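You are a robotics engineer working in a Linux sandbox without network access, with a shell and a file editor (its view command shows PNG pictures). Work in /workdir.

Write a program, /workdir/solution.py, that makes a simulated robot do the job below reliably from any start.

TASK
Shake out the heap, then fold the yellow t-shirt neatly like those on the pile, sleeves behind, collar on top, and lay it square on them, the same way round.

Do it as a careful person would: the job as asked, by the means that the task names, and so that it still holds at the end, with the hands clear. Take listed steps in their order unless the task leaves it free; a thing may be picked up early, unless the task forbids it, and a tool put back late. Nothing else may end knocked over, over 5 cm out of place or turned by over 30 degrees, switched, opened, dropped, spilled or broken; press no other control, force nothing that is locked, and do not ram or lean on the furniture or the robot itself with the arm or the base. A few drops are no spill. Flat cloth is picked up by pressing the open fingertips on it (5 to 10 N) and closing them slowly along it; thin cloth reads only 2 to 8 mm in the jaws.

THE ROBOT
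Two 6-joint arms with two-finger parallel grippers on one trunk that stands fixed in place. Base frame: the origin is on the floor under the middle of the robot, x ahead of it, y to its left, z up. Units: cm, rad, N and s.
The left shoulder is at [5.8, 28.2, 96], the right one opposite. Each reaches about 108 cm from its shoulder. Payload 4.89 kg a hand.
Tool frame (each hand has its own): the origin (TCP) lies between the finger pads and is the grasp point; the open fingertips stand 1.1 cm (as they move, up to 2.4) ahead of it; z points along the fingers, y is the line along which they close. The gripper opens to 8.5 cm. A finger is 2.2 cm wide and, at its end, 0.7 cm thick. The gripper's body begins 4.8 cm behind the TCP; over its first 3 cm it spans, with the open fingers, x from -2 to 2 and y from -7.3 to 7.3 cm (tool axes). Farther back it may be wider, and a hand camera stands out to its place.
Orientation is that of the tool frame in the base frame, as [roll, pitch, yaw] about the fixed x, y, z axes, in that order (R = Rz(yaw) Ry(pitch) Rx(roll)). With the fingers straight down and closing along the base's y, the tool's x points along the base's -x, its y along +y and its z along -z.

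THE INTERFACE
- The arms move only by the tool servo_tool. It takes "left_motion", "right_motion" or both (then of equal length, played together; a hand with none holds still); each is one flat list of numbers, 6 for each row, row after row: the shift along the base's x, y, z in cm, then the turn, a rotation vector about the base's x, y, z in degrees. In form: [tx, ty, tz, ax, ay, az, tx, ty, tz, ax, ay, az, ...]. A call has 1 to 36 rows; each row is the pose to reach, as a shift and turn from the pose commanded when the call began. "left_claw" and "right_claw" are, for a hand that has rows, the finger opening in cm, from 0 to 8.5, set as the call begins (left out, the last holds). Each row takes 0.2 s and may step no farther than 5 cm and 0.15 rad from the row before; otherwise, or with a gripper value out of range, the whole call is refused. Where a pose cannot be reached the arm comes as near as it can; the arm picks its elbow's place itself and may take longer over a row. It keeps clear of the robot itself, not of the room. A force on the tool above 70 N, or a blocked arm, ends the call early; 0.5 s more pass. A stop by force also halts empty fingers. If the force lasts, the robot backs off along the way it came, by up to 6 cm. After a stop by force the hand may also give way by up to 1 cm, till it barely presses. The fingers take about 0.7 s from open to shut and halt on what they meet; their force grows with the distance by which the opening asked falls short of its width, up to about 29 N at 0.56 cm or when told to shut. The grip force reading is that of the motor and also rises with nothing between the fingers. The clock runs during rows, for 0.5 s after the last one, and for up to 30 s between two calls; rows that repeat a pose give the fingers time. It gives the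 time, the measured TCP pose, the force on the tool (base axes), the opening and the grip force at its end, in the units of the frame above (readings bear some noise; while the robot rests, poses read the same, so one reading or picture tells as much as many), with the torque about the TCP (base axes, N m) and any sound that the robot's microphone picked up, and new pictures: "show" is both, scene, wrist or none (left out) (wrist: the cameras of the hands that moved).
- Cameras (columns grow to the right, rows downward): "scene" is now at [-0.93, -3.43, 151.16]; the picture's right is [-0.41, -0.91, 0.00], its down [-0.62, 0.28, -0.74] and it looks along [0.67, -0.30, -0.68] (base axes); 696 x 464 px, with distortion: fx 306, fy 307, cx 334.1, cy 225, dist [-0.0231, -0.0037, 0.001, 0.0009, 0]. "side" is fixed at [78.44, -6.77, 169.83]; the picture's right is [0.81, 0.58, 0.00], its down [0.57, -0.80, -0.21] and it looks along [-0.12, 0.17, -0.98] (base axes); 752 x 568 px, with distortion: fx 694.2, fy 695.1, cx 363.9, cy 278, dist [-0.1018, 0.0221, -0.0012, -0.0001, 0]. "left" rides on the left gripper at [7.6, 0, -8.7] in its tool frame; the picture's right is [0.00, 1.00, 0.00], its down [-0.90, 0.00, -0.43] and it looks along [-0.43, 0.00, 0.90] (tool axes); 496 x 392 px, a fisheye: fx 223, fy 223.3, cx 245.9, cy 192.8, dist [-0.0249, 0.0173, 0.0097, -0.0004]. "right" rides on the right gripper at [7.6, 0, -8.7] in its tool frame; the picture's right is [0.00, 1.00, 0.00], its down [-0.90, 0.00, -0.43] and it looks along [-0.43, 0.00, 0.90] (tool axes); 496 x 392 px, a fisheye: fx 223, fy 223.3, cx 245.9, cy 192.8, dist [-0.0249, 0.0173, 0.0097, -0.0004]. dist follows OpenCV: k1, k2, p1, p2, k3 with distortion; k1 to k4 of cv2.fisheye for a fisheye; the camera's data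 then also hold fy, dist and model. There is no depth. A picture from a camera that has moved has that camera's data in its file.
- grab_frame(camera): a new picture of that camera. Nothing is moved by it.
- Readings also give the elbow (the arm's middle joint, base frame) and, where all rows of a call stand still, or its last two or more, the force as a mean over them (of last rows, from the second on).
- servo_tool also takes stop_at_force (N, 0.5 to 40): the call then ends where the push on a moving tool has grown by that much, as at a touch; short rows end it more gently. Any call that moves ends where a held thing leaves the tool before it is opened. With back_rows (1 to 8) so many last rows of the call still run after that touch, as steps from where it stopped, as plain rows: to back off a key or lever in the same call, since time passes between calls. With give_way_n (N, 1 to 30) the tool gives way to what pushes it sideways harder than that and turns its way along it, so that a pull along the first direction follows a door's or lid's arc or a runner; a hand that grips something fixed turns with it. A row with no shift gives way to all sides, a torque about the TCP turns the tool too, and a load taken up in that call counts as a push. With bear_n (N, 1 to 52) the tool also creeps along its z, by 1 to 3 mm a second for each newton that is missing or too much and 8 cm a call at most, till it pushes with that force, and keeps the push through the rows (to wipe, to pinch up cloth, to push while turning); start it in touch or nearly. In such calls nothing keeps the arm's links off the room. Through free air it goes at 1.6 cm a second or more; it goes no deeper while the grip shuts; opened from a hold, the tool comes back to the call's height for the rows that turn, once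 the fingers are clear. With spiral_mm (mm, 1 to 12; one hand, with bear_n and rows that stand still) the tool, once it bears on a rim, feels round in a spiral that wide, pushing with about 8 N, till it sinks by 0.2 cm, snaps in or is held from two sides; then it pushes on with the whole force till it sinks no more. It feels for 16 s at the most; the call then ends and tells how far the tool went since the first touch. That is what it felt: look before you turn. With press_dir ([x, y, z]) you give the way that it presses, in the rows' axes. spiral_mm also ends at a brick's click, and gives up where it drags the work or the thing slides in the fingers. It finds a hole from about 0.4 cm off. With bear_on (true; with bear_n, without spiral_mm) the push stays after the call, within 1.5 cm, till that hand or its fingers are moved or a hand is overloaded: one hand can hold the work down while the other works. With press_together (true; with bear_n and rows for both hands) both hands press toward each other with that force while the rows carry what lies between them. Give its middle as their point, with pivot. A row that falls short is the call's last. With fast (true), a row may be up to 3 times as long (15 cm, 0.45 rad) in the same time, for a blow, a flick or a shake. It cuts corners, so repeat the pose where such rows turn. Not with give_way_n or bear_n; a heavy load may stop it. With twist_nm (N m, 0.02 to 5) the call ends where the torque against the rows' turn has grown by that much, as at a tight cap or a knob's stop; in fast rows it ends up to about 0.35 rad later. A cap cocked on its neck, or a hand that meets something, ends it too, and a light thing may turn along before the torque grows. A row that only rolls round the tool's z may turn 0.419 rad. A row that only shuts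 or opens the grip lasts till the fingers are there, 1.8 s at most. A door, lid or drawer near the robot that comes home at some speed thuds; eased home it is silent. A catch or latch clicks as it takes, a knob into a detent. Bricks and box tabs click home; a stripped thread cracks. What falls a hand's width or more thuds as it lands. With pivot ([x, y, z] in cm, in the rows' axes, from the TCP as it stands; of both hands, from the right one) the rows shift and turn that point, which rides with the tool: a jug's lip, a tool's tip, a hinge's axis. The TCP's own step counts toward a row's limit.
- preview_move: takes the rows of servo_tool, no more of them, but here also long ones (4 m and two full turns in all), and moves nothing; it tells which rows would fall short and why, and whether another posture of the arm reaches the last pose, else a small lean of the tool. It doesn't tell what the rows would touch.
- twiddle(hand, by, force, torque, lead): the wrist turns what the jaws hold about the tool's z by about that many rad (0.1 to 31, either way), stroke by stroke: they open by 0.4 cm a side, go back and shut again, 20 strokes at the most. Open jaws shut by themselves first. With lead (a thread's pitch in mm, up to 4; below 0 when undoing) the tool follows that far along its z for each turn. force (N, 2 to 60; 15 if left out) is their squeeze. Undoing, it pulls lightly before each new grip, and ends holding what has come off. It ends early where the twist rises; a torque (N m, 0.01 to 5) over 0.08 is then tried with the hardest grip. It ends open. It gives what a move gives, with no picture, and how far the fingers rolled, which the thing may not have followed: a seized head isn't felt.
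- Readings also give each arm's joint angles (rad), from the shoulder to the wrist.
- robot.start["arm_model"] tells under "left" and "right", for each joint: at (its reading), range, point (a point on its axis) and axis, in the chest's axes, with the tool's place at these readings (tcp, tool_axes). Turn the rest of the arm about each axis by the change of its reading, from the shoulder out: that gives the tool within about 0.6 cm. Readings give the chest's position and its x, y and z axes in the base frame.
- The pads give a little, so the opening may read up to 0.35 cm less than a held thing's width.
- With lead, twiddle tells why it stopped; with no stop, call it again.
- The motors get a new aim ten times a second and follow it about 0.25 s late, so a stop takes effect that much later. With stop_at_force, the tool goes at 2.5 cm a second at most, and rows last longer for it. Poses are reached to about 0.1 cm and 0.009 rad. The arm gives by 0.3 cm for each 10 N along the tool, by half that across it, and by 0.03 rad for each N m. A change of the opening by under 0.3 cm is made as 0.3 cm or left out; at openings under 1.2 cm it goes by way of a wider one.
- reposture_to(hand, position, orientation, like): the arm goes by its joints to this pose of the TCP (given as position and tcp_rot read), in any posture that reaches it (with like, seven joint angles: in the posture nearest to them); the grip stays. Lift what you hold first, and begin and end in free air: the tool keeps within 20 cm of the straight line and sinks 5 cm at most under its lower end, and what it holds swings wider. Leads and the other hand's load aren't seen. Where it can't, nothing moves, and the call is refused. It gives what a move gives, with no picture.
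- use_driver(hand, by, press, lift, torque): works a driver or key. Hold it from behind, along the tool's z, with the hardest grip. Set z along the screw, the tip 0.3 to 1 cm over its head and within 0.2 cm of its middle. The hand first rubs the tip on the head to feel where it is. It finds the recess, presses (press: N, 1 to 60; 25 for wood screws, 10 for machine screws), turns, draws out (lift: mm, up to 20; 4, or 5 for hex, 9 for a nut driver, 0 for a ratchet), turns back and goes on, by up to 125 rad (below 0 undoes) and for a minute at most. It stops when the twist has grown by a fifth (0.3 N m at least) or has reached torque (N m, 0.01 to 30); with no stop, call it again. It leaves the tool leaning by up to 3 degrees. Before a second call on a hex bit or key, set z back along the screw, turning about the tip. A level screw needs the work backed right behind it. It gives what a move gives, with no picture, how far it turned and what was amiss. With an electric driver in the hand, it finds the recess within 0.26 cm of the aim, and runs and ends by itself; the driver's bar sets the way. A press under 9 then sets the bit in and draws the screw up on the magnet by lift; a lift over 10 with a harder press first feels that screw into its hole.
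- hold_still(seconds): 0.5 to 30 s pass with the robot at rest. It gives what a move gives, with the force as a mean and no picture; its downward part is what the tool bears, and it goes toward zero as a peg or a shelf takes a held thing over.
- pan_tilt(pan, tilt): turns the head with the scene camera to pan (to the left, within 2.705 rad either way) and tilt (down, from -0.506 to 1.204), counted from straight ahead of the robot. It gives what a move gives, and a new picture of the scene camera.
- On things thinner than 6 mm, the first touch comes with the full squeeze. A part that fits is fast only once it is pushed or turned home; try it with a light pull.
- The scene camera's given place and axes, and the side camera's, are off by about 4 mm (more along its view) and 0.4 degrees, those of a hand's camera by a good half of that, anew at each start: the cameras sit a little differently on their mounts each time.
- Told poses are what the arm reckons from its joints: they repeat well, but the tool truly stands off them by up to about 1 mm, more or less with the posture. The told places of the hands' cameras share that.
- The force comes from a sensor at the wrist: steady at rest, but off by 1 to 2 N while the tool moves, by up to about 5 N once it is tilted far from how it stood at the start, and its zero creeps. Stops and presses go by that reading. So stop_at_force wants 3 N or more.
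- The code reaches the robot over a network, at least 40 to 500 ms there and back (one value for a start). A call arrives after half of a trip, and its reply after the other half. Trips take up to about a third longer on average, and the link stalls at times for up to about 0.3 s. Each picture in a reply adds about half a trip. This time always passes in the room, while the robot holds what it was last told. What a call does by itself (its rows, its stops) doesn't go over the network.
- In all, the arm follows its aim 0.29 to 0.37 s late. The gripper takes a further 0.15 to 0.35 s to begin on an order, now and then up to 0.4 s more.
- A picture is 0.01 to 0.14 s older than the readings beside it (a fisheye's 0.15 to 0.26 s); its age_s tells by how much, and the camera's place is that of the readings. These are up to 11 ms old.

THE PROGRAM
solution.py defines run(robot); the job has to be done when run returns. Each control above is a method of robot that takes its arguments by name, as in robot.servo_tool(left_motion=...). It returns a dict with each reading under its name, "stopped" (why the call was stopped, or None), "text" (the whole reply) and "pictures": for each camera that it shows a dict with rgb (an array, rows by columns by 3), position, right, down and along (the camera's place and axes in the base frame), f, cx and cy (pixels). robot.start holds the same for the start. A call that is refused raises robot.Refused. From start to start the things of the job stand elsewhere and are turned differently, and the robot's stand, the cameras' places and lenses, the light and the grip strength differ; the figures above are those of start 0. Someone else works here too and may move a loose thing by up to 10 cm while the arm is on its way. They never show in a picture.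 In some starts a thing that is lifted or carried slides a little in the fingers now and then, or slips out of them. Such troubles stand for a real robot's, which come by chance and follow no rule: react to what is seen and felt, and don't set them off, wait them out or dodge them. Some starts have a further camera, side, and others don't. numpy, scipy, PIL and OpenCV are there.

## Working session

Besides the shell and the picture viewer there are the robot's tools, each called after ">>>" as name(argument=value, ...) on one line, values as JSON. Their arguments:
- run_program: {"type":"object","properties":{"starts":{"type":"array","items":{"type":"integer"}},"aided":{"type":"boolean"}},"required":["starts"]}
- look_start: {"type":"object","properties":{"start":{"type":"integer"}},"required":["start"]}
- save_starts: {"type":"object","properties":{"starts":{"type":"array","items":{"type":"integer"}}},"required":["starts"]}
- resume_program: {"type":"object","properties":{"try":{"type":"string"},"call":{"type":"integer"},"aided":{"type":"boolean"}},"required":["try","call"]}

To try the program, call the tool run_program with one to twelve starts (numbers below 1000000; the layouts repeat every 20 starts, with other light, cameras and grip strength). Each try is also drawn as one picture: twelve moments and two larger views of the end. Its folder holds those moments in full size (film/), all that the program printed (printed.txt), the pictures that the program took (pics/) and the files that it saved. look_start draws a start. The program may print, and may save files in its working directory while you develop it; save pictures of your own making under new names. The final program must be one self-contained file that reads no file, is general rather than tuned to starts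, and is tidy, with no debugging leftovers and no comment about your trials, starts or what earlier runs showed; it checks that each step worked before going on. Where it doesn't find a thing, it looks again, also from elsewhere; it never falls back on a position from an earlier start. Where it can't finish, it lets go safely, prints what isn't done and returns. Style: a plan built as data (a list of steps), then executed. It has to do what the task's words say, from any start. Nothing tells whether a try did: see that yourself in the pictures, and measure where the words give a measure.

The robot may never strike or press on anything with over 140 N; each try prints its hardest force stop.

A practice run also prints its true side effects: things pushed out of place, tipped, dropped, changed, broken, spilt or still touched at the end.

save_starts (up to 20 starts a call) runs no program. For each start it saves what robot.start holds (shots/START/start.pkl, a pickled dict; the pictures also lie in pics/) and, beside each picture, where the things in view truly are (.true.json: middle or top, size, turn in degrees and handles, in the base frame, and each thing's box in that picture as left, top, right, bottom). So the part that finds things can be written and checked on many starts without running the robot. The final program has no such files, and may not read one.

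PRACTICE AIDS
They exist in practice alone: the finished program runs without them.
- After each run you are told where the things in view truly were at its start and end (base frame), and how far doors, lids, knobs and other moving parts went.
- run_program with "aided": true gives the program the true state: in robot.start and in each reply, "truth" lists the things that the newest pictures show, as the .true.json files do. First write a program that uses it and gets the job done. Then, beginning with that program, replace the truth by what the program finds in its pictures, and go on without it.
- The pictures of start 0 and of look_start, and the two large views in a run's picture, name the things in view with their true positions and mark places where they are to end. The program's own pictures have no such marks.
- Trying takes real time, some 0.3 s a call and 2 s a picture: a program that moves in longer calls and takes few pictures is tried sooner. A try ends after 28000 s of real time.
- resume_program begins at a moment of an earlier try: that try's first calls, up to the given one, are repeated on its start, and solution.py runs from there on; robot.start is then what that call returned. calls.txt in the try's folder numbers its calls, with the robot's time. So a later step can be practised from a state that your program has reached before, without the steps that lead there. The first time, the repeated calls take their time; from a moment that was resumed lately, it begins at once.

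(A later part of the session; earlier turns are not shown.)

```bash
cd /workdir && ls && wc -l src/*.py solution.py && ls tmp | head -100
```

```text
__pycache__
cam.py
dev.py
devres.py
devrun.py
devvar.py
devx.py
exp.py
fake.py
layouts.json
mont.py
pics
plc.py
runs
shots
solution.py
src
src_009
src_015
src_016
src_017
src_018
src_019
src_old
start0
tab.py
tmp
    89 src/a_head.py
   353 src/b_arm.py
   120 src/c_cam.py
   163 src/d_fit.py
   229 src/e_see.py
   346 src/f_act.py
   334 src/g_job.py
  1620 solution.py
  3254 total
a.png
a.txt
a0.pkl
a1.pkl
all_scene.png
all_side.png
ap.py
b.png
b.txt
b09.txt
b15.txt
big.py
brk.py
bst.py
c.png
chain.py
col.py
counter
cr.py
d0.txt
d1.txt
devrun_016.py
dry  .png
dry.png
dry.py
dry0.png
dry1.png
dry10.png
dry14.png
dry15.png
dryall.sh
dryv.py
e40.py
e41.py
e42.py
ed1.py
ed2.py
eff.png
eff.py
eff12.npy
eff2.py
eff41.npy
effp.py
ends.png
ends.py
ev.py
f13.py
f51.png
f_start0
f_start111
f_start3
fdbg.py
fdbg2.py
fin.py
fk.py
fmap.py
h1.py
h2.py
hem.py
l1013.png
l1033.png
l13.py
l13b.py
log.txt
looks.png
looks.py
m.png
m2.png
o.png
o2.png
ov.py
p.png
pick.py
pl.py
pre.py
prt.py
pv.py
room_019_start1010.pkl
room_019_start1015.pkl
room_019_start1033.pkl
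rows.py
sk.py
sk2.py
sk2_0.pkl
sk2_1.pkl
sk3.py
sk4.py
sk5.py
sk5_0.pkl
sk5_1.pkl
sk6.py
sm
sm.py
smoke.py
splay.py
stub.py
sv.py
sv2.py
t1.py
t2.py
```

```bash
cd /workdir && cat src/g_job.py
```

```text
# ---------------------------------------------------------------- the job

FOLD = np.array([10.1, 10.2])  # how far from the middle the strip's edges are to lie, at the hem and at the collar
TOP_HALF = 24.0                # from the collar's tips to where the strip is folded
GRIP_INSET = 3.4               # from the strip's edges to the hands that lift it
HEM_DRIFT = 0.027              # the hem drifts outward as the strip is turned, so it is folded askew by this share
CONE = np.array([(0, -2), (9, 20), (8, 44), (-9, 44), (-10, 20)])
FLAT = mirrored([(17.6, 0), (17.6, 26), (20, 34), (14, 44), (6, 48)])
MOST_MOVES = 24
FRESH_START = 12               # a shirt is taken off the pile again only with so many moves left


def trailing(run, drop):
    """The course that lays out cloth which hangs down by `drop` over a distance `run`."""
    return [(run, drop + 1), (run - 3, run - 1), (5, 5.2), (0, 1.2)]


def sideslip(middle, way, target):
    """How much too far the ends of a doubled strip would be dragged sideways or back on their way to a target.

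    The hands set out from its middle along the heading `way`."""
    shift = target.out([0, 37]) - middle - 11 * heading(way)
    ways = heading(way + np.linspace(0, wrap(target.yaw + 180 - way), 5))
    return (length(shift[..., None, :] - (shift @ ways.T).clip(0)[..., None] * ways).min(-1) - 10).clip(0)


def folding_effort(hands, place):
    """How awkward tucking the sides and lifting the strip are, with the shirt at a place."""
    tucks = [hands.effort(place(np.array([side * 9, 43])), place(np.array([side * 10, 2])), True) for side in SIDES]
    middle, hem, board = place(np.array([0, 23])), place(np.zeros(2)), hands.room.board
    slip = sideslip(middle, bearing(hem - middle).mean(), Frame(board.out([0, -8]), board.yaw))
    cramp = hands.strain("left", place(np.array([-11, 23])), 0, 0)
    return tucks, hands.effort(place(np.array([-8, 23])), place(np.array([8, 23]))) + 0.2 * (slip.clip(0, 40) + cramp)


def folding_twist(hands, side, place):
    """The cost of hands that could not stand square to a shirt at a place, to tuck a side and then to lift it."""
    cost = 0.0
    for marks, closing, stacked in (([(10 * side, 2), (10 * side, 43)], place.yaw + 90, False),
                                    ([(-7, 23.5), (7, 23.5)], place.yaw, True)):
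        move = Move(place.out(marks), [closing] * 2, marks, FLAT, [], stacked=stacked)
        choices = [(sum(abs(wrap(pose[3] - closing - 90, 180)) for pose in poses.values()), strain)
                   for _, grasps in hands.grasps(move) for poses, strain in grasps]
        cost += min(((0.6 + stacked) * twist + max(strain - 6, 0) for twist, strain in choices), default=120)
    return cost


def draping(hands, point, closing, **details):
    """One hand lifts the shirt, shakes it and drapes it at full length."""
    def sequel(place):
        return hands.effort(place(np.array([0, 41])), place(np.zeros(2)))

    return Move(np.array([point]), [closing], np.zeros((1, 2)), CONE, trailing(48, 50), 56.0, sequel,
                shake=True, pace=3.5, **details)


def flattening(hands, points, closing, marks, run, **details):
    """Both hands lift the shirt by one end, shake it and lay it face up."""
    def sequel(place):
        tucks, lift = folding_effort(hands, place)
        return 1.5 * np.minimum(*tucks) + 0.2 * lift

    return Move(points, [closing] * 2, marks, FLAT, trailing(run, 45), 52, sequel, stretch=7, shake=True, **details)


def shake_out(job, shirt):
    """One hand takes an end that sticks out of the heap."""
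    tips = shirt.tips() + [(corner, -20.0) for corner in shirt.corners()]
    ranked = sorted(tips, key=lambda tip: 0.5 * tip[0][0] - min(tip[1], 2.5))
    ranked = [tip for tip, _ in ranked if job.room.off_pile(tip) > 2.5]
    first = job.missed % max(len(ranked), 1)
    inset = 1.7 + job.deeper()
    return [draping(job.hands, tip + inset * unit(shirt.centre - tip), bearing(shirt.centre - tip) + 90, cost=40.0 * rank)
            for rank, tip in enumerate((ranked[first:] + ranked[:first])[:3])]


def spread(job, shirt):
    """Both hands take the ends of the draped shirt, or two corners of a half open one that they did not just hold."""
    corners = shirt.corners()
    if length(corners[0] - corners[1]) < 33:
        return []

    def sequel(place):
        hem, ends = (job.hands.effort(place(spot * [-1, 1]), place(spot)) for spot in np.array([(16, 1), (25, 35)]))
        return 0.7 * hem + 0.6 * ends

    def holding(ends, half, outline, run, drop, cost):
        points, inwards = zip(*(shirt.inset(end, 1.8 + job.deeper()) for end in ends))
        return Move(np.array(points), np.add(inwards, 90), np.array([(-half, 34), (half, 34)]), mirrored(outline),
                    trailing(run, drop), drop + 8, sequel, stretch=55 - 2 * half, shake=True, cost=cost)

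    if shirt.area < 800 and job.tried[1] == job.missed:
        ends = sorted(corners[:2], key=lambda end: -(end - shirt.centre) @ across(shirt.centre))
        return [holding(ends, 25, [(17.6, 0), (17.6, 28), (27, 31), (27, 36)], run, 34, 34 - run) for run in (34, 29)]
    return [holding(ends, 22, [(19, -2), (25, 36)], 36, 42, 0) for ends in itertools.permutations(corners, 2)
            if length(ends[0] - ends[1]) > 15 and length(np.array(ends)[:, None] - job.let_go).min(1).max() > 9]


def lay_flat(job, shirt):
    """Both hands take the corners of the hem. To turn the shirt over they pinch along the hem, which leaves no lip."""
    if shirt.skirt is None:
        return []
    face = -1 if shirt.print is None and shirt.skirt.into(shirt.outline)[:, 1].max() > 41 else 1
    points = np.array([shirt.inset(corner, 2.4 + job.deeper() / 2)[0] for corner in shirt.hem_corners(shirt.skirt)])
    marks = np.array([(face * side * 15.8, 1.7) for side in SIDES])
    closing = bearing(points[0] - points[1]) + 90 * (face > 0)
    return [flattening(job.hands, points, closing, marks, run, cost=cost) for run, cost in ((45, 0), (41, 25))]


def tucked(shirt, side):
    """Whether a side of a flat shirt is folded under along a straight line at the right place."""
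    line, bulge = shirt.edge(side)
    return bulge < 1.3 and (abs(line - FOLD) < [3.3, 2.1]).all()


def fold_line(shirt, side, distances):
    """Where to pinch near hem and shoulder, as nearly at distances from the middle as there is cloth."""
    spots = []
    for end, level in enumerate((2.4, shirt.size - 4.6)):
        present = side * shirt.extent(shirt.front, level, 0)[int(side > 0)][0]
        aside = side * min(distances[end], present - 1.0)
        spots.append((aside, shirt.extent(shirt.front, aside, 1)[end][0] + (2.2, -2.4)[end]))
    spots = np.array(spots)
    return spots if spots[0, 1] < 6.5 and spots[1, 1] > shirt.size - 8 and min(side * spots[:, 0]) > 6.0 else None


def tuck_first_side(job, shirt):
    """Lifted along the fold and laid down again, the shirt drags that side and its sleeve under itself."""
    moves = []
    for side in SIDES if shirt.front else ():
        wanted = FOLD - 0.5
        marks = fold_line(shirt, side, wanted)
        if marks is None:
            continue

        def sequel(place, side=side):
            tucks, lift = folding_effort(job.hands, place)
            return tucks[SIDES.index(-side)] + 1.3 * lift

        outline = np.array([(11, 0), (10, 46), (6, 48), (-6, 48), (-22, 39), (-22, 29), (-17.6, 27), (-17.6, 0)])
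        course = [(29, 35), (24, 22), (14, 9), (10, 4.5), (5, 3.2), (0, 1.0)]
        cost = 8.0 * (shirt.edge(side)[1] < 1.3) + (wanted - side * marks[:, 0]) @ [10, 30]
        moves.append(Move(shirt.front.out(marks), [shirt.front.yaw + 90] * 2, marks, outline * [side, 1], course, 42.0,
                          sequel, partial(folding_twist, job.hands, -side), opening=4.8, stretch=5.5, pace=2.6, cost=cost))
    return moves


def tuck_second_side(job, shirt):
    """The other fold is lifted just enough for its side to swing under."""
    moves = []
    for side in SIDES if shirt.front else ():
        wanted = FOLD - [0.7, 0.3] * (shirt.edge(-side)[0] - FOLD) + 0.1
        line, bulge = shirt.edge(side)
        spots = fold_line(shirt, side, wanted)
        if tucked(shirt, -side) and (line - wanted).max() + bulge > 2.0 and spots is not None:
            outline = mirrored([(FOLD[0], 0), (FOLD[1], SHIRT_LENGTH)])
            course = [(4.0, 6), (14.8, 15.0), (12.0, 8.7), (9.0, 4.5), (4.3, 3.2), (0, 1.0)]
            moves.append(Move(shirt.front.out(spots), [shirt.front.yaw + 90] * 2, spots - [1.1 * side, 0], outline,
                              course, target=shirt.front, opening=3.8, slide=tuple(-1.7 * side * shirt.front.axes[0]),
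                              stretch=2.0, pace=2.2))
    return moves


def fold_onto_pile(job, shirt):
    """Lifted by its middle, the strip folds in half; it is trailed onto the pile with the chest up.

    Its sides stay in best if its ends never leave the table, so it hangs free only where that cannot be done."""
    if not (shirt.front and all(tucked(shirt, side) for side in SIDES)):
        return []
    left, right = (shirt.edge(side)[0] for side in (-1, 1))
    excess = left + right - 2 * FOLD
    if excess.max() > 2.6 or excess.min() < -2.0 or abs(left - right)[1] > 3.0:
        return []
    job.measure_pile()
    hem, collar = shirt.front.out(np.column_stack([(right - left) / 2, [0, shirt.size]]))
    turn = wrap(job.pile.yaw - bearing(collar - hem))
    strip = Frame(collar - TOP_HALF * unit(collar - hem), bearing(collar - hem) - HEM_DRIFT * turn)
    marks = np.outer([-1, 1], [np.mean([left, right]) - GRIP_INSET, 0])
    rise = job.room.pile_top - job.room.height
    high, low = np.array([[(24.5, 25), (22, 20), (13, 12), (4.5, 4.8), (0, 1.9)],
                          [(27, 13.5 - rise), (20, 9.5), (13, 8.5), (4.5, 4.8), (0, 1.9)]]) + [0, rise]
    hanging = Move(strip.out(marks), [strip.yaw] * 2, marks, box([20, 24]) + [0, 9], high, 26 + rise,
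                   target=Frame(job.pile.out([0.2, -8.0]), job.pile.yaw), opening=5.0, stacked=True, pace=2.3, cost=30)
    moves = [hanging]
    for swerve, retreat in lattice([0.0, 0.35], [0.0, 12.0]):
        slip = sideslip(strip.out([0, retreat]), strip.yaw + 180 + swerve * turn, hanging.target)
        moves.append(replace(hanging, course=low, carry=16.0, swerve=swerve, retreat=retreat,
                             cost=40 * swerve + 2 * (retreat + slip)))
    return moves


def take_back_by_shoulders(job):
    """A shirt that has come to lie badly on the pile is lifted off by its shoulders and laid flat."""
    if job.result is None:
        return []
    across_it, up = job.pile.into(job.room.board.out(job.result.bounds)).T
    marks = np.array([(-7.5, 44.0), (7.5, 44.0)])
    points = job.pile.out(marks + [across_it.mean(), up.max() - SHIRT_LENGTH])
    return [flattening(job.hands, points, job.pile.yaw, marks, 45, level=job.room.pile_top - job.room.height + 0.8)]


def take_back(job):
    """One hand takes the shirt off the pile, each time by another spot."""
    room = job.room
    spot = np.roll([(6, 5), (0, -6), (-6, 5)], job.missed, 0)[0]
    return [draping(job.hands, room.board.out(spot), room.board.yaw + turn, level=room.pile_top - room.height + 0.8)
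            for turn in (0, 90)]


@dataclass
class Step:
    name: str
    moves: object           # the moves that would do this step; none if the shirt is not ready for it
    tries: int              # how often it is tried before the job goes back to an earlier step
    off_pile: object = None  # the moves that do it if the shirt lies on the pile


PLAN = [
    Step("shake out the heap", shake_out, MOST_MOVES, take_back),
    Step("spread the shirt", spread, 5),
    Step("lay it flat, face up", lay_flat, 3, take_back_by_shoulders),
    Step("fold one side and its sleeve behind", tuck_first_side, 4),
    Step("fold the other side behind", tuck_second_side, 2),
    Step("fold it in half onto the pile", fold_onto_pile, 3),
]


class Job:
    """Works through the plan: after each move a look at the shirt tells which step it is ready for."""

    def __init__(self, robot):
        self.body = Body(robot)
        self.eyes = Eyes(self.body)
        self.room = self.hands = self.pile = self.model = self.result = None
        self.tried = [0] * len(PLAN)
        self.reached = self.missed = 0
        self.let_go = None

    def begin(self):
        """Finds the table, the pile and the heap."""
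        sights = self.eyes.find_room()
        self.room, self.hands = self.body.room, Hands(self.body, self.eyes)
        found = [(sight.grid, self.eyes.cloth_in(sight)) for sight in sights]
        middles = [grid.points[mask].mean(0) for grid, mask in found if mask is not None]
        return (np.median(middles, 0) if middles else self.room.board.origin + [30, 0]) + box([32, 32])

    def deeper(self):
        """How much farther inside an edge to pinch after misses: an end that stands up looks longer than it is."""
        return 1.6 * min(self.missed, 3)

    def measure_pile(self):
        """Finds the middle of the pile's top shirt and which way its collar points."""
        self.model = self.eyes.view_pile(-0.6, 0.5, (0, 0))
        middle, board = self.model.bounds.mean(0), self.room.board
        turned = self.model.mark is not None and self.model.mark[1] > middle[1]
        self.pile = Frame(board.out(middle), board.yaw + 180 * turned)

    def choose(self, shirt):
        """The latest step of the plan that the shirt is ready for and that the arms can do."""
        if shirt is None and self.let_go is None:
            raise Setback("the heap is not to be seen")
        for number, step in reversed(list(enumerate(PLAN[:1] if self.let_go is None else PLAN))):
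            if self.tried[number] < step.tries and (shirt or step.off_pile):
                choice = self.hands.plan(step.moves(self, shirt) if shirt else step.off_pile(self))
                if choice:
                    return number, *choice
        raise Setback("the shirt is out of reach")

    def recover(self):
        """After a setback the hands let go; cloth that still hangs from one is draped on the table first."""
        body, hands, outline = self.body, self.hands, None
        hanging = [hand for hand in hands.held() if body.pose(hand)[2] > self.room.height + 12][:1]
        hands.let_go([hand for hand in HANDS if hand not in hanging and body.width(hand) < 6.0], 4.0)
        for hand in hanging:
            pose = body.pose(hand)
            move = draping(hands, pose[:2], pose[3] + 90)
            marks = {hand: move.marks[0]}
            way = Way({hand: pose}, marks, *hands.places(move, marks)[0][1:], 0.0)
            outline, self.let_go, self.tried[1:] = way.place().out(move.outline), way.ends(), [0] * (len(PLAN) - 1)
            try:
                body.transit(hands.lifting(move, way)[-1])
                hands.lay(move, way)
            except Setback:
                hands.let_go([hand], 4.0)
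        return outline

    def lies_well(self):
        """Whether the shirt lies square within the pile's edges, with nothing sticking out and its print like theirs."""
        corners = self.room.board.into(self.pile.out([(-9, 7), (9, 7)]))
        model, top = self.model, self.eyes.view_pile(1.5, 12, *corners)
        self.result, outward = top, np.array([[-1], [1]])
        beyond, jutting = outward * (top.bounds - model.bounds), outward * (top.bounds - top.bulk)
        if top.mark is None or (model.mark is not None and length(top.mark - model.mark) > 4.0):
            return False
        return (beyond < [2.4, 2.9]).all() and (beyond.sum(0) < [3.0, 3.8]).all() and (jutting < [1.6, 2.2]).all()

    def work(self):
        outline = self.begin()
        for moves_left in reversed(range(MOST_MOVES)):
            try:
                shirt = self.eyes.find_shirt(outline)
                outline = spaced(shirt.outline, 6.0) if shirt else outline
                self.reached, move, way = self.choose(shirt)
                self.tried[self.reached:] = [self.tried[self.reached] + 1] + [0] * (len(PLAN) - self.reached - 1)
                print(f"{self.body.state['t']:.0f} s: {PLAN[self.reached].name}")
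                way = self.hands.make(move, way, None if self.missed else shirt)
                self.missed, self.let_go, outline = 0, way.ends(), way.place().out(move.outline)
                if self.reached == len(PLAN) - 1:
                    self.tried = [0] * len(PLAN)
                    if self.lies_well():
                        return True
                    print("Setback: the shirt does not lie neatly on the pile")
                    if moves_left < FRESH_START:
                        break
            except Setback as setback:
                print("Setback:", setback)
                self.missed += 1
                draped = self.recover()
                outline = outline if draped is None else draped
                if self.missed > 5:
                    break
        return False


def run(robot):
    job = Job(robot)
    try:
        if job.work():
            print("Done: the shirt lies folded on the pile")
            return
    except Setback as setback:
        print("Setback:", setback)
    print("Not done:", "; ".join(step.name for step in PLAN[job.reached:]))
```

```bash
cd /workdir && cat src/f_act.py
```

```text
# ---------------------------------------------------------------- handling cloth

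PRESS = 7.0      # N on the open fingertips
HOLDING = 0.12   # the least opening with cloth in the fingers
STACK = 0.52     # the least opening with all layers of a folded strip in them
TIPS = 2.8       # how high the TCP is when the fingertips touch


def middle_of(marks):
    return np.mean(list(marks.values()), 0)


def line_of(marks):
    return marks["left"] - marks["right"] if len(marks) == 2 else 1e-6 * heading(0.0)


def by_fingertips(poses):
    """Shifts leaning hands so that their fingertips come to where the TCPs were."""
    return {hand: pose - np.pad(1.6 * np.sin(np.radians(length(pose[4:]))) * unit(pose[4:]), (0, 4))
            for hand, pose in poses.items()}


@dataclass
class Move:
    """Pinching the cloth, lifting it and laying it down so that it takes the shape of a model."""
    points: np.ndarray        # where to pinch
    closings: list            # the headings along which the fingers close
    marks: np.ndarray         # the same points in the model
    outline: np.ndarray       # the model's outline
    course: list              # the hands' way down: how far back over the cloth, and how high
    carry: float = 0.0        # the height to which it is lifted; none if part of it stays where it lies
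    sequel: object = None     # how awkward the next move is, given a map from the model to the table
    outlook: object = None    # a closer but slower judgement of that, given where the model lies
    target: Frame = None      # where the model is to lie, if that is not left free
    level: float = 0.0        # how high above the table the cloth lies
    opening: float = 4.0
    stacked: bool = False     # whether the layers under the top one must be in the fingers too
    swerve: float = None      # if it is doubled over on the table: the share of the turn that is made meanwhile
    retreat: float = 0.0      # and how far it is first drawn toward its collar
    slide: tuple = (0.0, 0.0)  # shift of the hands while they close
    stretch: float = 0.0      # how much wider than the marks the hands go: till taut, if the cloth hangs free
    shake: bool = False
    pace: float = 3.3         # cm a row while laying
    cost: float = 0.0


@dataclass
class Way:
    """How a move is made."""
    pinches: dict        # the hands' poses as they take the cloth
    marks: dict          # what they hold, in the model
    centre: np.ndarray   # where they end
    angle: float         # the heading from the right hand to the left one there
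    span: float          # their distance

    def ends(self):
        return self.centre + np.outer([0.5, -0.5], self.span * heading(self.angle))

    def place(self):
        """Where the model comes to lie."""
        turn = Frame([0, 0], self.angle - bearing(line_of(self.marks)) + 90)
        return Frame(self.centre - turn.out(middle_of(self.marks)), turn.yaw)

    def trail(self, move):
        """The direction in which the cloth trails from the hands' line."""
        inward = np.mean(move.outline, 0) - middle_of(self.marks)
        return np.sign(across(line_of(self.marks)) @ inward) * across(heading(self.angle))


class Hands:
    """Plans and makes moves."""

    def __init__(self, body, eyes):
        self.body, self.eyes, self.room = body, eyes, body.room
        self.touches = []

    def strain(self, hand, points, height, most_lean):
        """The cost of taking a hand to points: a little for leaning, much for being out of reach."""
        reach = [self.body.arms[hand].reach(points, self.room.height + TIPS + height, lean) for lean in (0, most_lean)]
        wall = points[..., 0] - self.room.back + 5.5
        crowding = sum((32 - length(points - arm.base[:2])).clip(0) for other, arm in self.body.arms.items() if other != hand)
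        return 8 / (height + 10) * (1 - reach[0]).clip(0) + 10 * (np.maximum(1 - reach[1], wall)).clip(0) + crowding

    def crossing(self, left, right):
        """The cost of one hand standing in the way of the other arm."""
        cost = 0.0
        for arm, own, other in zip(self.body.arms.values(), (left, right), (right, left)):
            off = 90 + wrap(arm.side * (bearing(other - own) - arm.azimuth(own)) + 90)
            cost = cost + 0.04 * (60 - off).clip(0) + 0.6 * (22 - off).clip(0)
        return cost

    def effort(self, left, right, either_way=False):
        """How awkward it is to pinch at two points."""
        cost = self.strain("left", left, 0, 42) + self.strain("right", right, 0, 42) + self.crossing(left, right)
        return np.minimum(cost, self.effort(right, left)) if either_way else cost

    def places(self, move, marks, angles=None):
        """Where the hands can end a move: cost, their centre, and the heading from the right to the left one."""
        room, middle, along = self.room, middle_of(marks), bearing(line_of(marks))
        if move.target is not None:
            return [(0.0, move.target.out(middle), 90 + wrap(move.target.yaw + along - 180))]
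        if angles is None:
            angles = np.arange(-22.5, 203, 7.5) if len(marks) == 2 else np.arange(-180, 180, 10.0)
        centres = lattice(np.arange(room.front + 2, room.back - 5, 2.0), np.arange(room.right + 2, room.left, 2.0))
        centres = centres[np.min([self.strain(hand, centres, 0, 60) for hand in marks], 0) < 40]
        grid = Grid([room.back - 40, room.right + 70], 130, 1)
        things, edges = room.off_things(grid.points), room.inside(grid.points)
        rim = spaced(move.outline, 3.5)
        outline = np.vstack([rim, (rim[::4] + rim.mean(0)) / 2])
        found = []
        for angle in angles:
            way = Way({}, marks, np.zeros(2), angle, 0.0)
            place, (back, height) = way.place(), move.course[0]
            ends = {hand: centres + place.out(mark) for hand, mark in marks.items()}
            cost = sum(self.strain(hand, end, 2, 60) + self.strain(hand, end + back * way.trail(move), height, 80)
                       + 20 * (1.5 - room.inside(end)).clip(0) for hand, end in ends.items())
            cost += 0.5 * self.crossing(ends["left"], ends["right"]) if len(marks) == 2 else 0.0
            best = np.argsort(cost)[:700]
            cost, spots = cost[best], centres[best]
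            cells = grid.cells(spots[:, None] + place.out(outline)).round().astype(int).clip(0, grid.size - 1)
            gap, over = things[cells[..., 0], cells[..., 1]].min(1), (2 - edges[cells[..., 0], cells[..., 1]]).clip(0)
            cost += np.interp(gap, [-20, 0.5, 3.5, 8], [200, 12, 1.5, 0])
            cost += np.interp(over.mean(1), [0, 0.8, 2, 20], [0, 8, 60, 2000]) + 0.8 * over.max(1)
            if move.sequel:
                cost += move.sequel(lambda point: spots + place.out(point))
            found += [(cost[k], spots[k], angle) for k in np.argsort(cost)[range(12) if move.outlook else [0, 6]]]
        kept = []
        for cost, spot, angle in sorted(found, key=lambda place: place[0])[:60]:
            if sum(other[0] <= cost for other in kept) >= 8:
                break
            extra = move.outlook(Way({}, marks, spot, angle, 0.0).place()) if move.outlook else 0.0
            kept.append((cost + extra, spot, angle))
        return sorted(kept, key=lambda place: place[0])[:8]

    def pinches(self, move, points, yaws):
        """Poses whose fingertips touch points, and what they cost in lean and twist."""
        body, height = self.body, self.room.height + move.level + TIPS + 0.1
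        poses = by_fingertips(body.stances({hand: [*point, height] for hand, point in points.items()}, yaws,
                                           3.0 if move.stacked else 1.2, dict.fromkeys(points, 0.0)))
        cost = sum(0.12 * abs(pose[3] - yaws[hand]) + 0.06 * length(pose[4:]) for hand, pose in poses.items())
        return poses, cost + 20 * max(-body.course_margin([body.above(poses, 9), poses]), 0)

    def grasps(self, move):
        """Which hand can take which point and how it is turned: marks, poses and cost."""
        count = len(move.points)
        for hands in itertools.permutations(HANDS, count):
            points = dict(zip(hands, self.room.onto_table(move.points)))
            if sum(self.strain(hand, point, 0, 48) for hand, point in points.items()) > 60:
                continue
            azimuths = {hand: self.body.arms[hand].azimuth(point) for hand, point in points.items()}
            choices = []
            for flips in itertools.product((90, -90), repeat=count):
                yaws = {hand: azimuths[hand] + wrap(closing + flip - azimuths[hand])
                        for hand, closing, flip in zip(hands, move.closings, flips)}
                poses, cost = self.pinches(move, points, yaws)
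                if cost < 40:
                    choices.append((poses, cost))
            if choices:
                yield dict(zip(hands, np.asarray(move.marks, float))), choices

    @staticmethod
    def line(poses):
        """The centre of the hands and the heading from the right one to the left."""
        places = [pose[:2] for pose in poses.values()]
        if len(poses) == 1:
            return places[0], next(iter(poses.values()))[3]
        return np.mean(places, 0), 90 + wrap(bearing(poses["left"][:2] - poses["right"][:2]) - 90)

    def holding(self, move, way, centre, angle, height, span):
        """The poses of the hands that hold the cloth, each turned with their line as far as it can.

        On stacked cloth they also keep their lean, as a change of it would swing the layers askew."""
        turn = angle - self.line(way.pinches)[1]
        points = {hand: [*(centre + self.body.arms[hand].side * span / 2 * heading(angle)),
                         self.room.height + TIPS + height] for hand in way.pinches}
        yaws = {hand: pose[3] + turn for hand, pose in way.pinches.items()}
        if move.stacked:
            sways = {hand: pose[4:] @ heading(pose[3]) for hand, pose in way.pinches.items()}
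            return by_fingertips(self.body.stances(points, yaws, 2.0, sways))
        return self.body.stances(points, yaws, 0.4 if height > 15 else 0.9)

    def doubling(self, move, way):
        """Key poses that double a strip over and trail it round to the start of its course, with its ends on the table."""
        centre, angle = self.line(way.pinches)
        count = int(abs(way.angle - angle) / 20) + 2
        angles = np.linspace(angle + move.swerve * (way.angle - angle), way.angle, count)
        trails = np.array([replace(way, angle=turned).trail(move) for turned in angles])
        drawn = move.retreat * replace(way, angle=angle).trail(move)
        tails = np.linspace(centre + drawn - 11 * trails[0], way.centre + (move.course[0][0] + 10) * trails[-1], count)
        stages = [(centre + 0.3 * drawn, angle, 7.0), (centre + drawn, angle, move.carry)]
        stages += [(middle, turned, move.carry - 3) for middle, turned in zip(tails - 10 * trails, angles)]
        return [self.holding(move, way, *stage, way.span) for stage in stages]

    def lifting(self, move, way):
        """Key poses from the pinch to where the cloth hangs, over the place that it is to take."""
        if not move.carry:
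            return []
        if move.swerve is not None:
            return self.doubling(move, way)
        centre, angle = self.line(way.pinches)
        span = 2 * length(next(iter(way.pinches.values()))[:2] - centre)
        back = move.course[0][0] * (0.6 if move.shake or move.stretch else 1.0)
        shift = way.centre + back * way.trail(move) - centre
        first = next((share for share in (0.0, 0.25, 0.5) if all(self.body.arms[hand].reach(
            pose[:2] + share * shift, pose[2] + move.carry, 50) > 0 for hand, pose in way.pinches.items())), 0.7)
        stages = [(0.1 * first, 0.0, move.level + 7.0), (first, 0.0, 0.9 * move.carry)]
        stages += [(first + (1 - first) * share, share, move.carry)
                   for share in np.linspace(0, 1, int(abs(way.angle - angle) / 25) + 2)[1:]]
        return [self.holding(move, way, centre + moved * shift, angle + turned * (way.angle - angle), height, span)
                for moved, turned, height in stages]

    def laying(self, move, way):
        return [self.holding(move, way, way.centre + back * way.trail(move), way.angle, height, way.span)
                for back, height in move.course]

    def margin(self, move, way, *before):
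        """The least room that the arms have from some key poses on, till they have laid the cloth and left it."""
        keys = [*before, *self.laying(move, way)]
        return self.body.course_margin([*keys, self.body.above(keys[-1], 9.0)])

    def make_room(self, move, way):
        """Chooses the end of a move anew, if the hands' real distance leaves no room for them there."""
        if self.margin(move, way) > -0.6:
            return way
        middle, scale = middle_of(way.marks), way.span / length(line_of(way.marks))
        marks = {hand: middle + scale * (mark - middle) for hand, mark in way.marks.items()}
        ways = [(cost, replace(way, centre=centre, angle=angle))
                for cost, centre, angle in self.places(move, marks, way.angle + np.arange(-15, 16, 7.5))]
        return min(ways, key=lambda trial: trial[0] + 25 * max(-self.margin(move, trial[1]), 0))[1]

    def plan(self, moves):
        """The easiest of some moves and the way to make it, or None if the arms can make none."""
        options = []
        for move in moves:
            for marks, choices in self.grasps(move):
                for (cost, centre, angle), (poses, strain) in itertools.product(self.places(move, marks), choices):
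                    turn = angle - self.line(poses)[1]
                    for hand, pose in poses.items():
                        arm = self.body.arms[hand]
                        roll = max(abs(pose[3] - arm.azimuth(pose)), abs(pose[3] + turn - arm.azimuth(centre)))
                        strain += 0.01 * roll + 0.15 * max(roll - 130, 0)
                    way = Way(poses, marks, centre, angle, length(line_of(marks)))
                    options.append((move.cost + cost + strain + 0.015 * abs(turn), move, way))
        best = None
        for cost, move, way in sorted(options, key=lambda option: option[0])[:14]:
            if best is not None and cost > best[0] - 1:
                break
            margin = self.margin(move, way, self.body.above(way.pinches, 9.0), way.pinches, *self.lifting(move, way))
            cost += 25 * max(-margin, 0)
            if margin > -1.2 and (best is None or cost < best[0]):
                best = cost, move, way
        return best and best[1:]

    def pinch(self, move, poses, force):
        """From just above, presses the open fingertips on the cloth and closes them along it."""
        body, room = self.body, self.room
        bias = np.mean([body.state[hand + "_ft_force"][2] for hand in poses])
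        press = dict(bear_n=float(np.clip(force + bias, 3, 12)), press_dir=[0, 0, -1])
        known = self.touches and not move.level
        body.go([body.above(poses, 0.0 if known else 1.4)], step=3.2)
        body.nudge(poses, rows=2 if known else 8, **press)
        body.nudge(poses, move.slide if any(move.slide) else 0.3 * heading(move.closings[0]), rows=6, claw=0.0, **press)
        felt = [body.pose(hand)[2] - TIPS for hand in poses if body.state[hand + "_ft_force"][2] - bias > 3]
        self.touches += [height for height in felt if abs(height - room.height) < 1.5]
        if self.touches:
            height = np.percentile(self.touches, 30) - 0.1
            room.pile_top += height - room.height
            room.height = height

    def bite_deeper(self, move, poses):
        """Lifted a little, the pinched cloth draws the layers under it into a ridge; the fingers take that anew."""
        body = self.body
        for bite, rise in enumerate((3.0, 1.7)):
            body.go([body.above(poses, rise)], step=1.5)
            if bite and min(body.width(hand) for hand in poses) > STACK:
                return
            body.nudge(poses, claw=move.opening - 0.5)
            self.pinch(move, poses, PRESS - 2)

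    def held(self):
        return [hand for hand in HANDS if HOLDING < self.body.width(hand) < 2.0]

    def check_grip(self, hands):
        if set(hands) - set(self.held()):
            raise Setback("the cloth is not in the fingers")

    def pull_taut(self, most):
        """Moves the hands apart till the cloth between them is taut; gives the distance to keep."""
        body = self.body
        poses = body.poses()
        line = poses["left"][:2] - poses["right"][:2]
        shift = max(most - length(line), 1.0) / 2 * np.array([*unit(line), 0, 0, 0, 0])
        keys = {hand: [body.arms[hand].least_lean(pose + body.arms[hand].side * shift)] for hand, pose in poses.items()}
        body.play(body.route(keys, step=max(length(shift) / 35, 0.45)), stop_at_force=3.5)
        return length(body.pose("left")[:2] - body.pose("right")[:2]) - 1.0

    def shake(self, hands):
        poses = self.body.poses(hands)
        centre, angle = self.line(poses)
        way = across(heading(angle)) if len(poses) == 2 else unit(centre)
        swing = np.array([*(-6.0 * np.sign(way @ centre) * way), -3.5, 0, 0, 0])
        beats = np.array([1, 2, 1, 0, 1, 2, 1, 0, 1, 0, 0])[:, None]
        for size in (1.0, 0.5):
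            rows = {hand: pose + size * beats * swing for hand, pose in poses.items()}
            if self.body.margin(rows) > -0.5:
                self.body.play(rows, fast=True)
                return

    def let_go(self, hands, opening):
        if hands:
            self.body.nudge(hands, claw=opening)
            with suppress(Setback):
                self.body.go([self.body.above(self.body.poses(hands), 9.0)])

    def lay(self, move, way):
        keys = self.laying(move, way)
        if move.carry:
            self.body.go(keys[:1], step=1.3 * move.pace, rest=2)
            self.check_grip(way.pinches)
        self.body.go(keys[bool(move.carry):], step=move.pace)
        self.let_go(way.pinches, move.opening)

    def make(self, move, way, shirt):
        """Makes a move and gives the way taken.

        It checks that the shirt, if one is given, is still where it was seen, and that the cloth is in the fingers."""
        body, hands = self.body, list(way.pinches)
        body.transit(body.above(way.pinches, 9.0), claw=move.opening, rest=1, show="wrist")
        if shirt and not all(self.eyes.still_there(shirt, hand, pose[:2]) for hand, pose in way.pinches.items()):
            raise Setback("the shirt has been moved")
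        self.pinch(move, way.pinches, PRESS)
        if move.stacked:
            self.bite_deeper(move, way.pinches)
        self.check_grip(hands)
        if move.carry:
            body.go(self.lifting(move, way), step=1.35 * move.pace)
            self.check_grip(hands)
        way = replace(way, span=way.span + move.stretch)
        if move.stretch and move.carry:
            way = self.make_room(move, replace(way, span=self.pull_taut(way.span)))
        if move.shake:
            self.shake(hands)
            self.check_grip(hands)
        self.lay(move, way)
        return way
```

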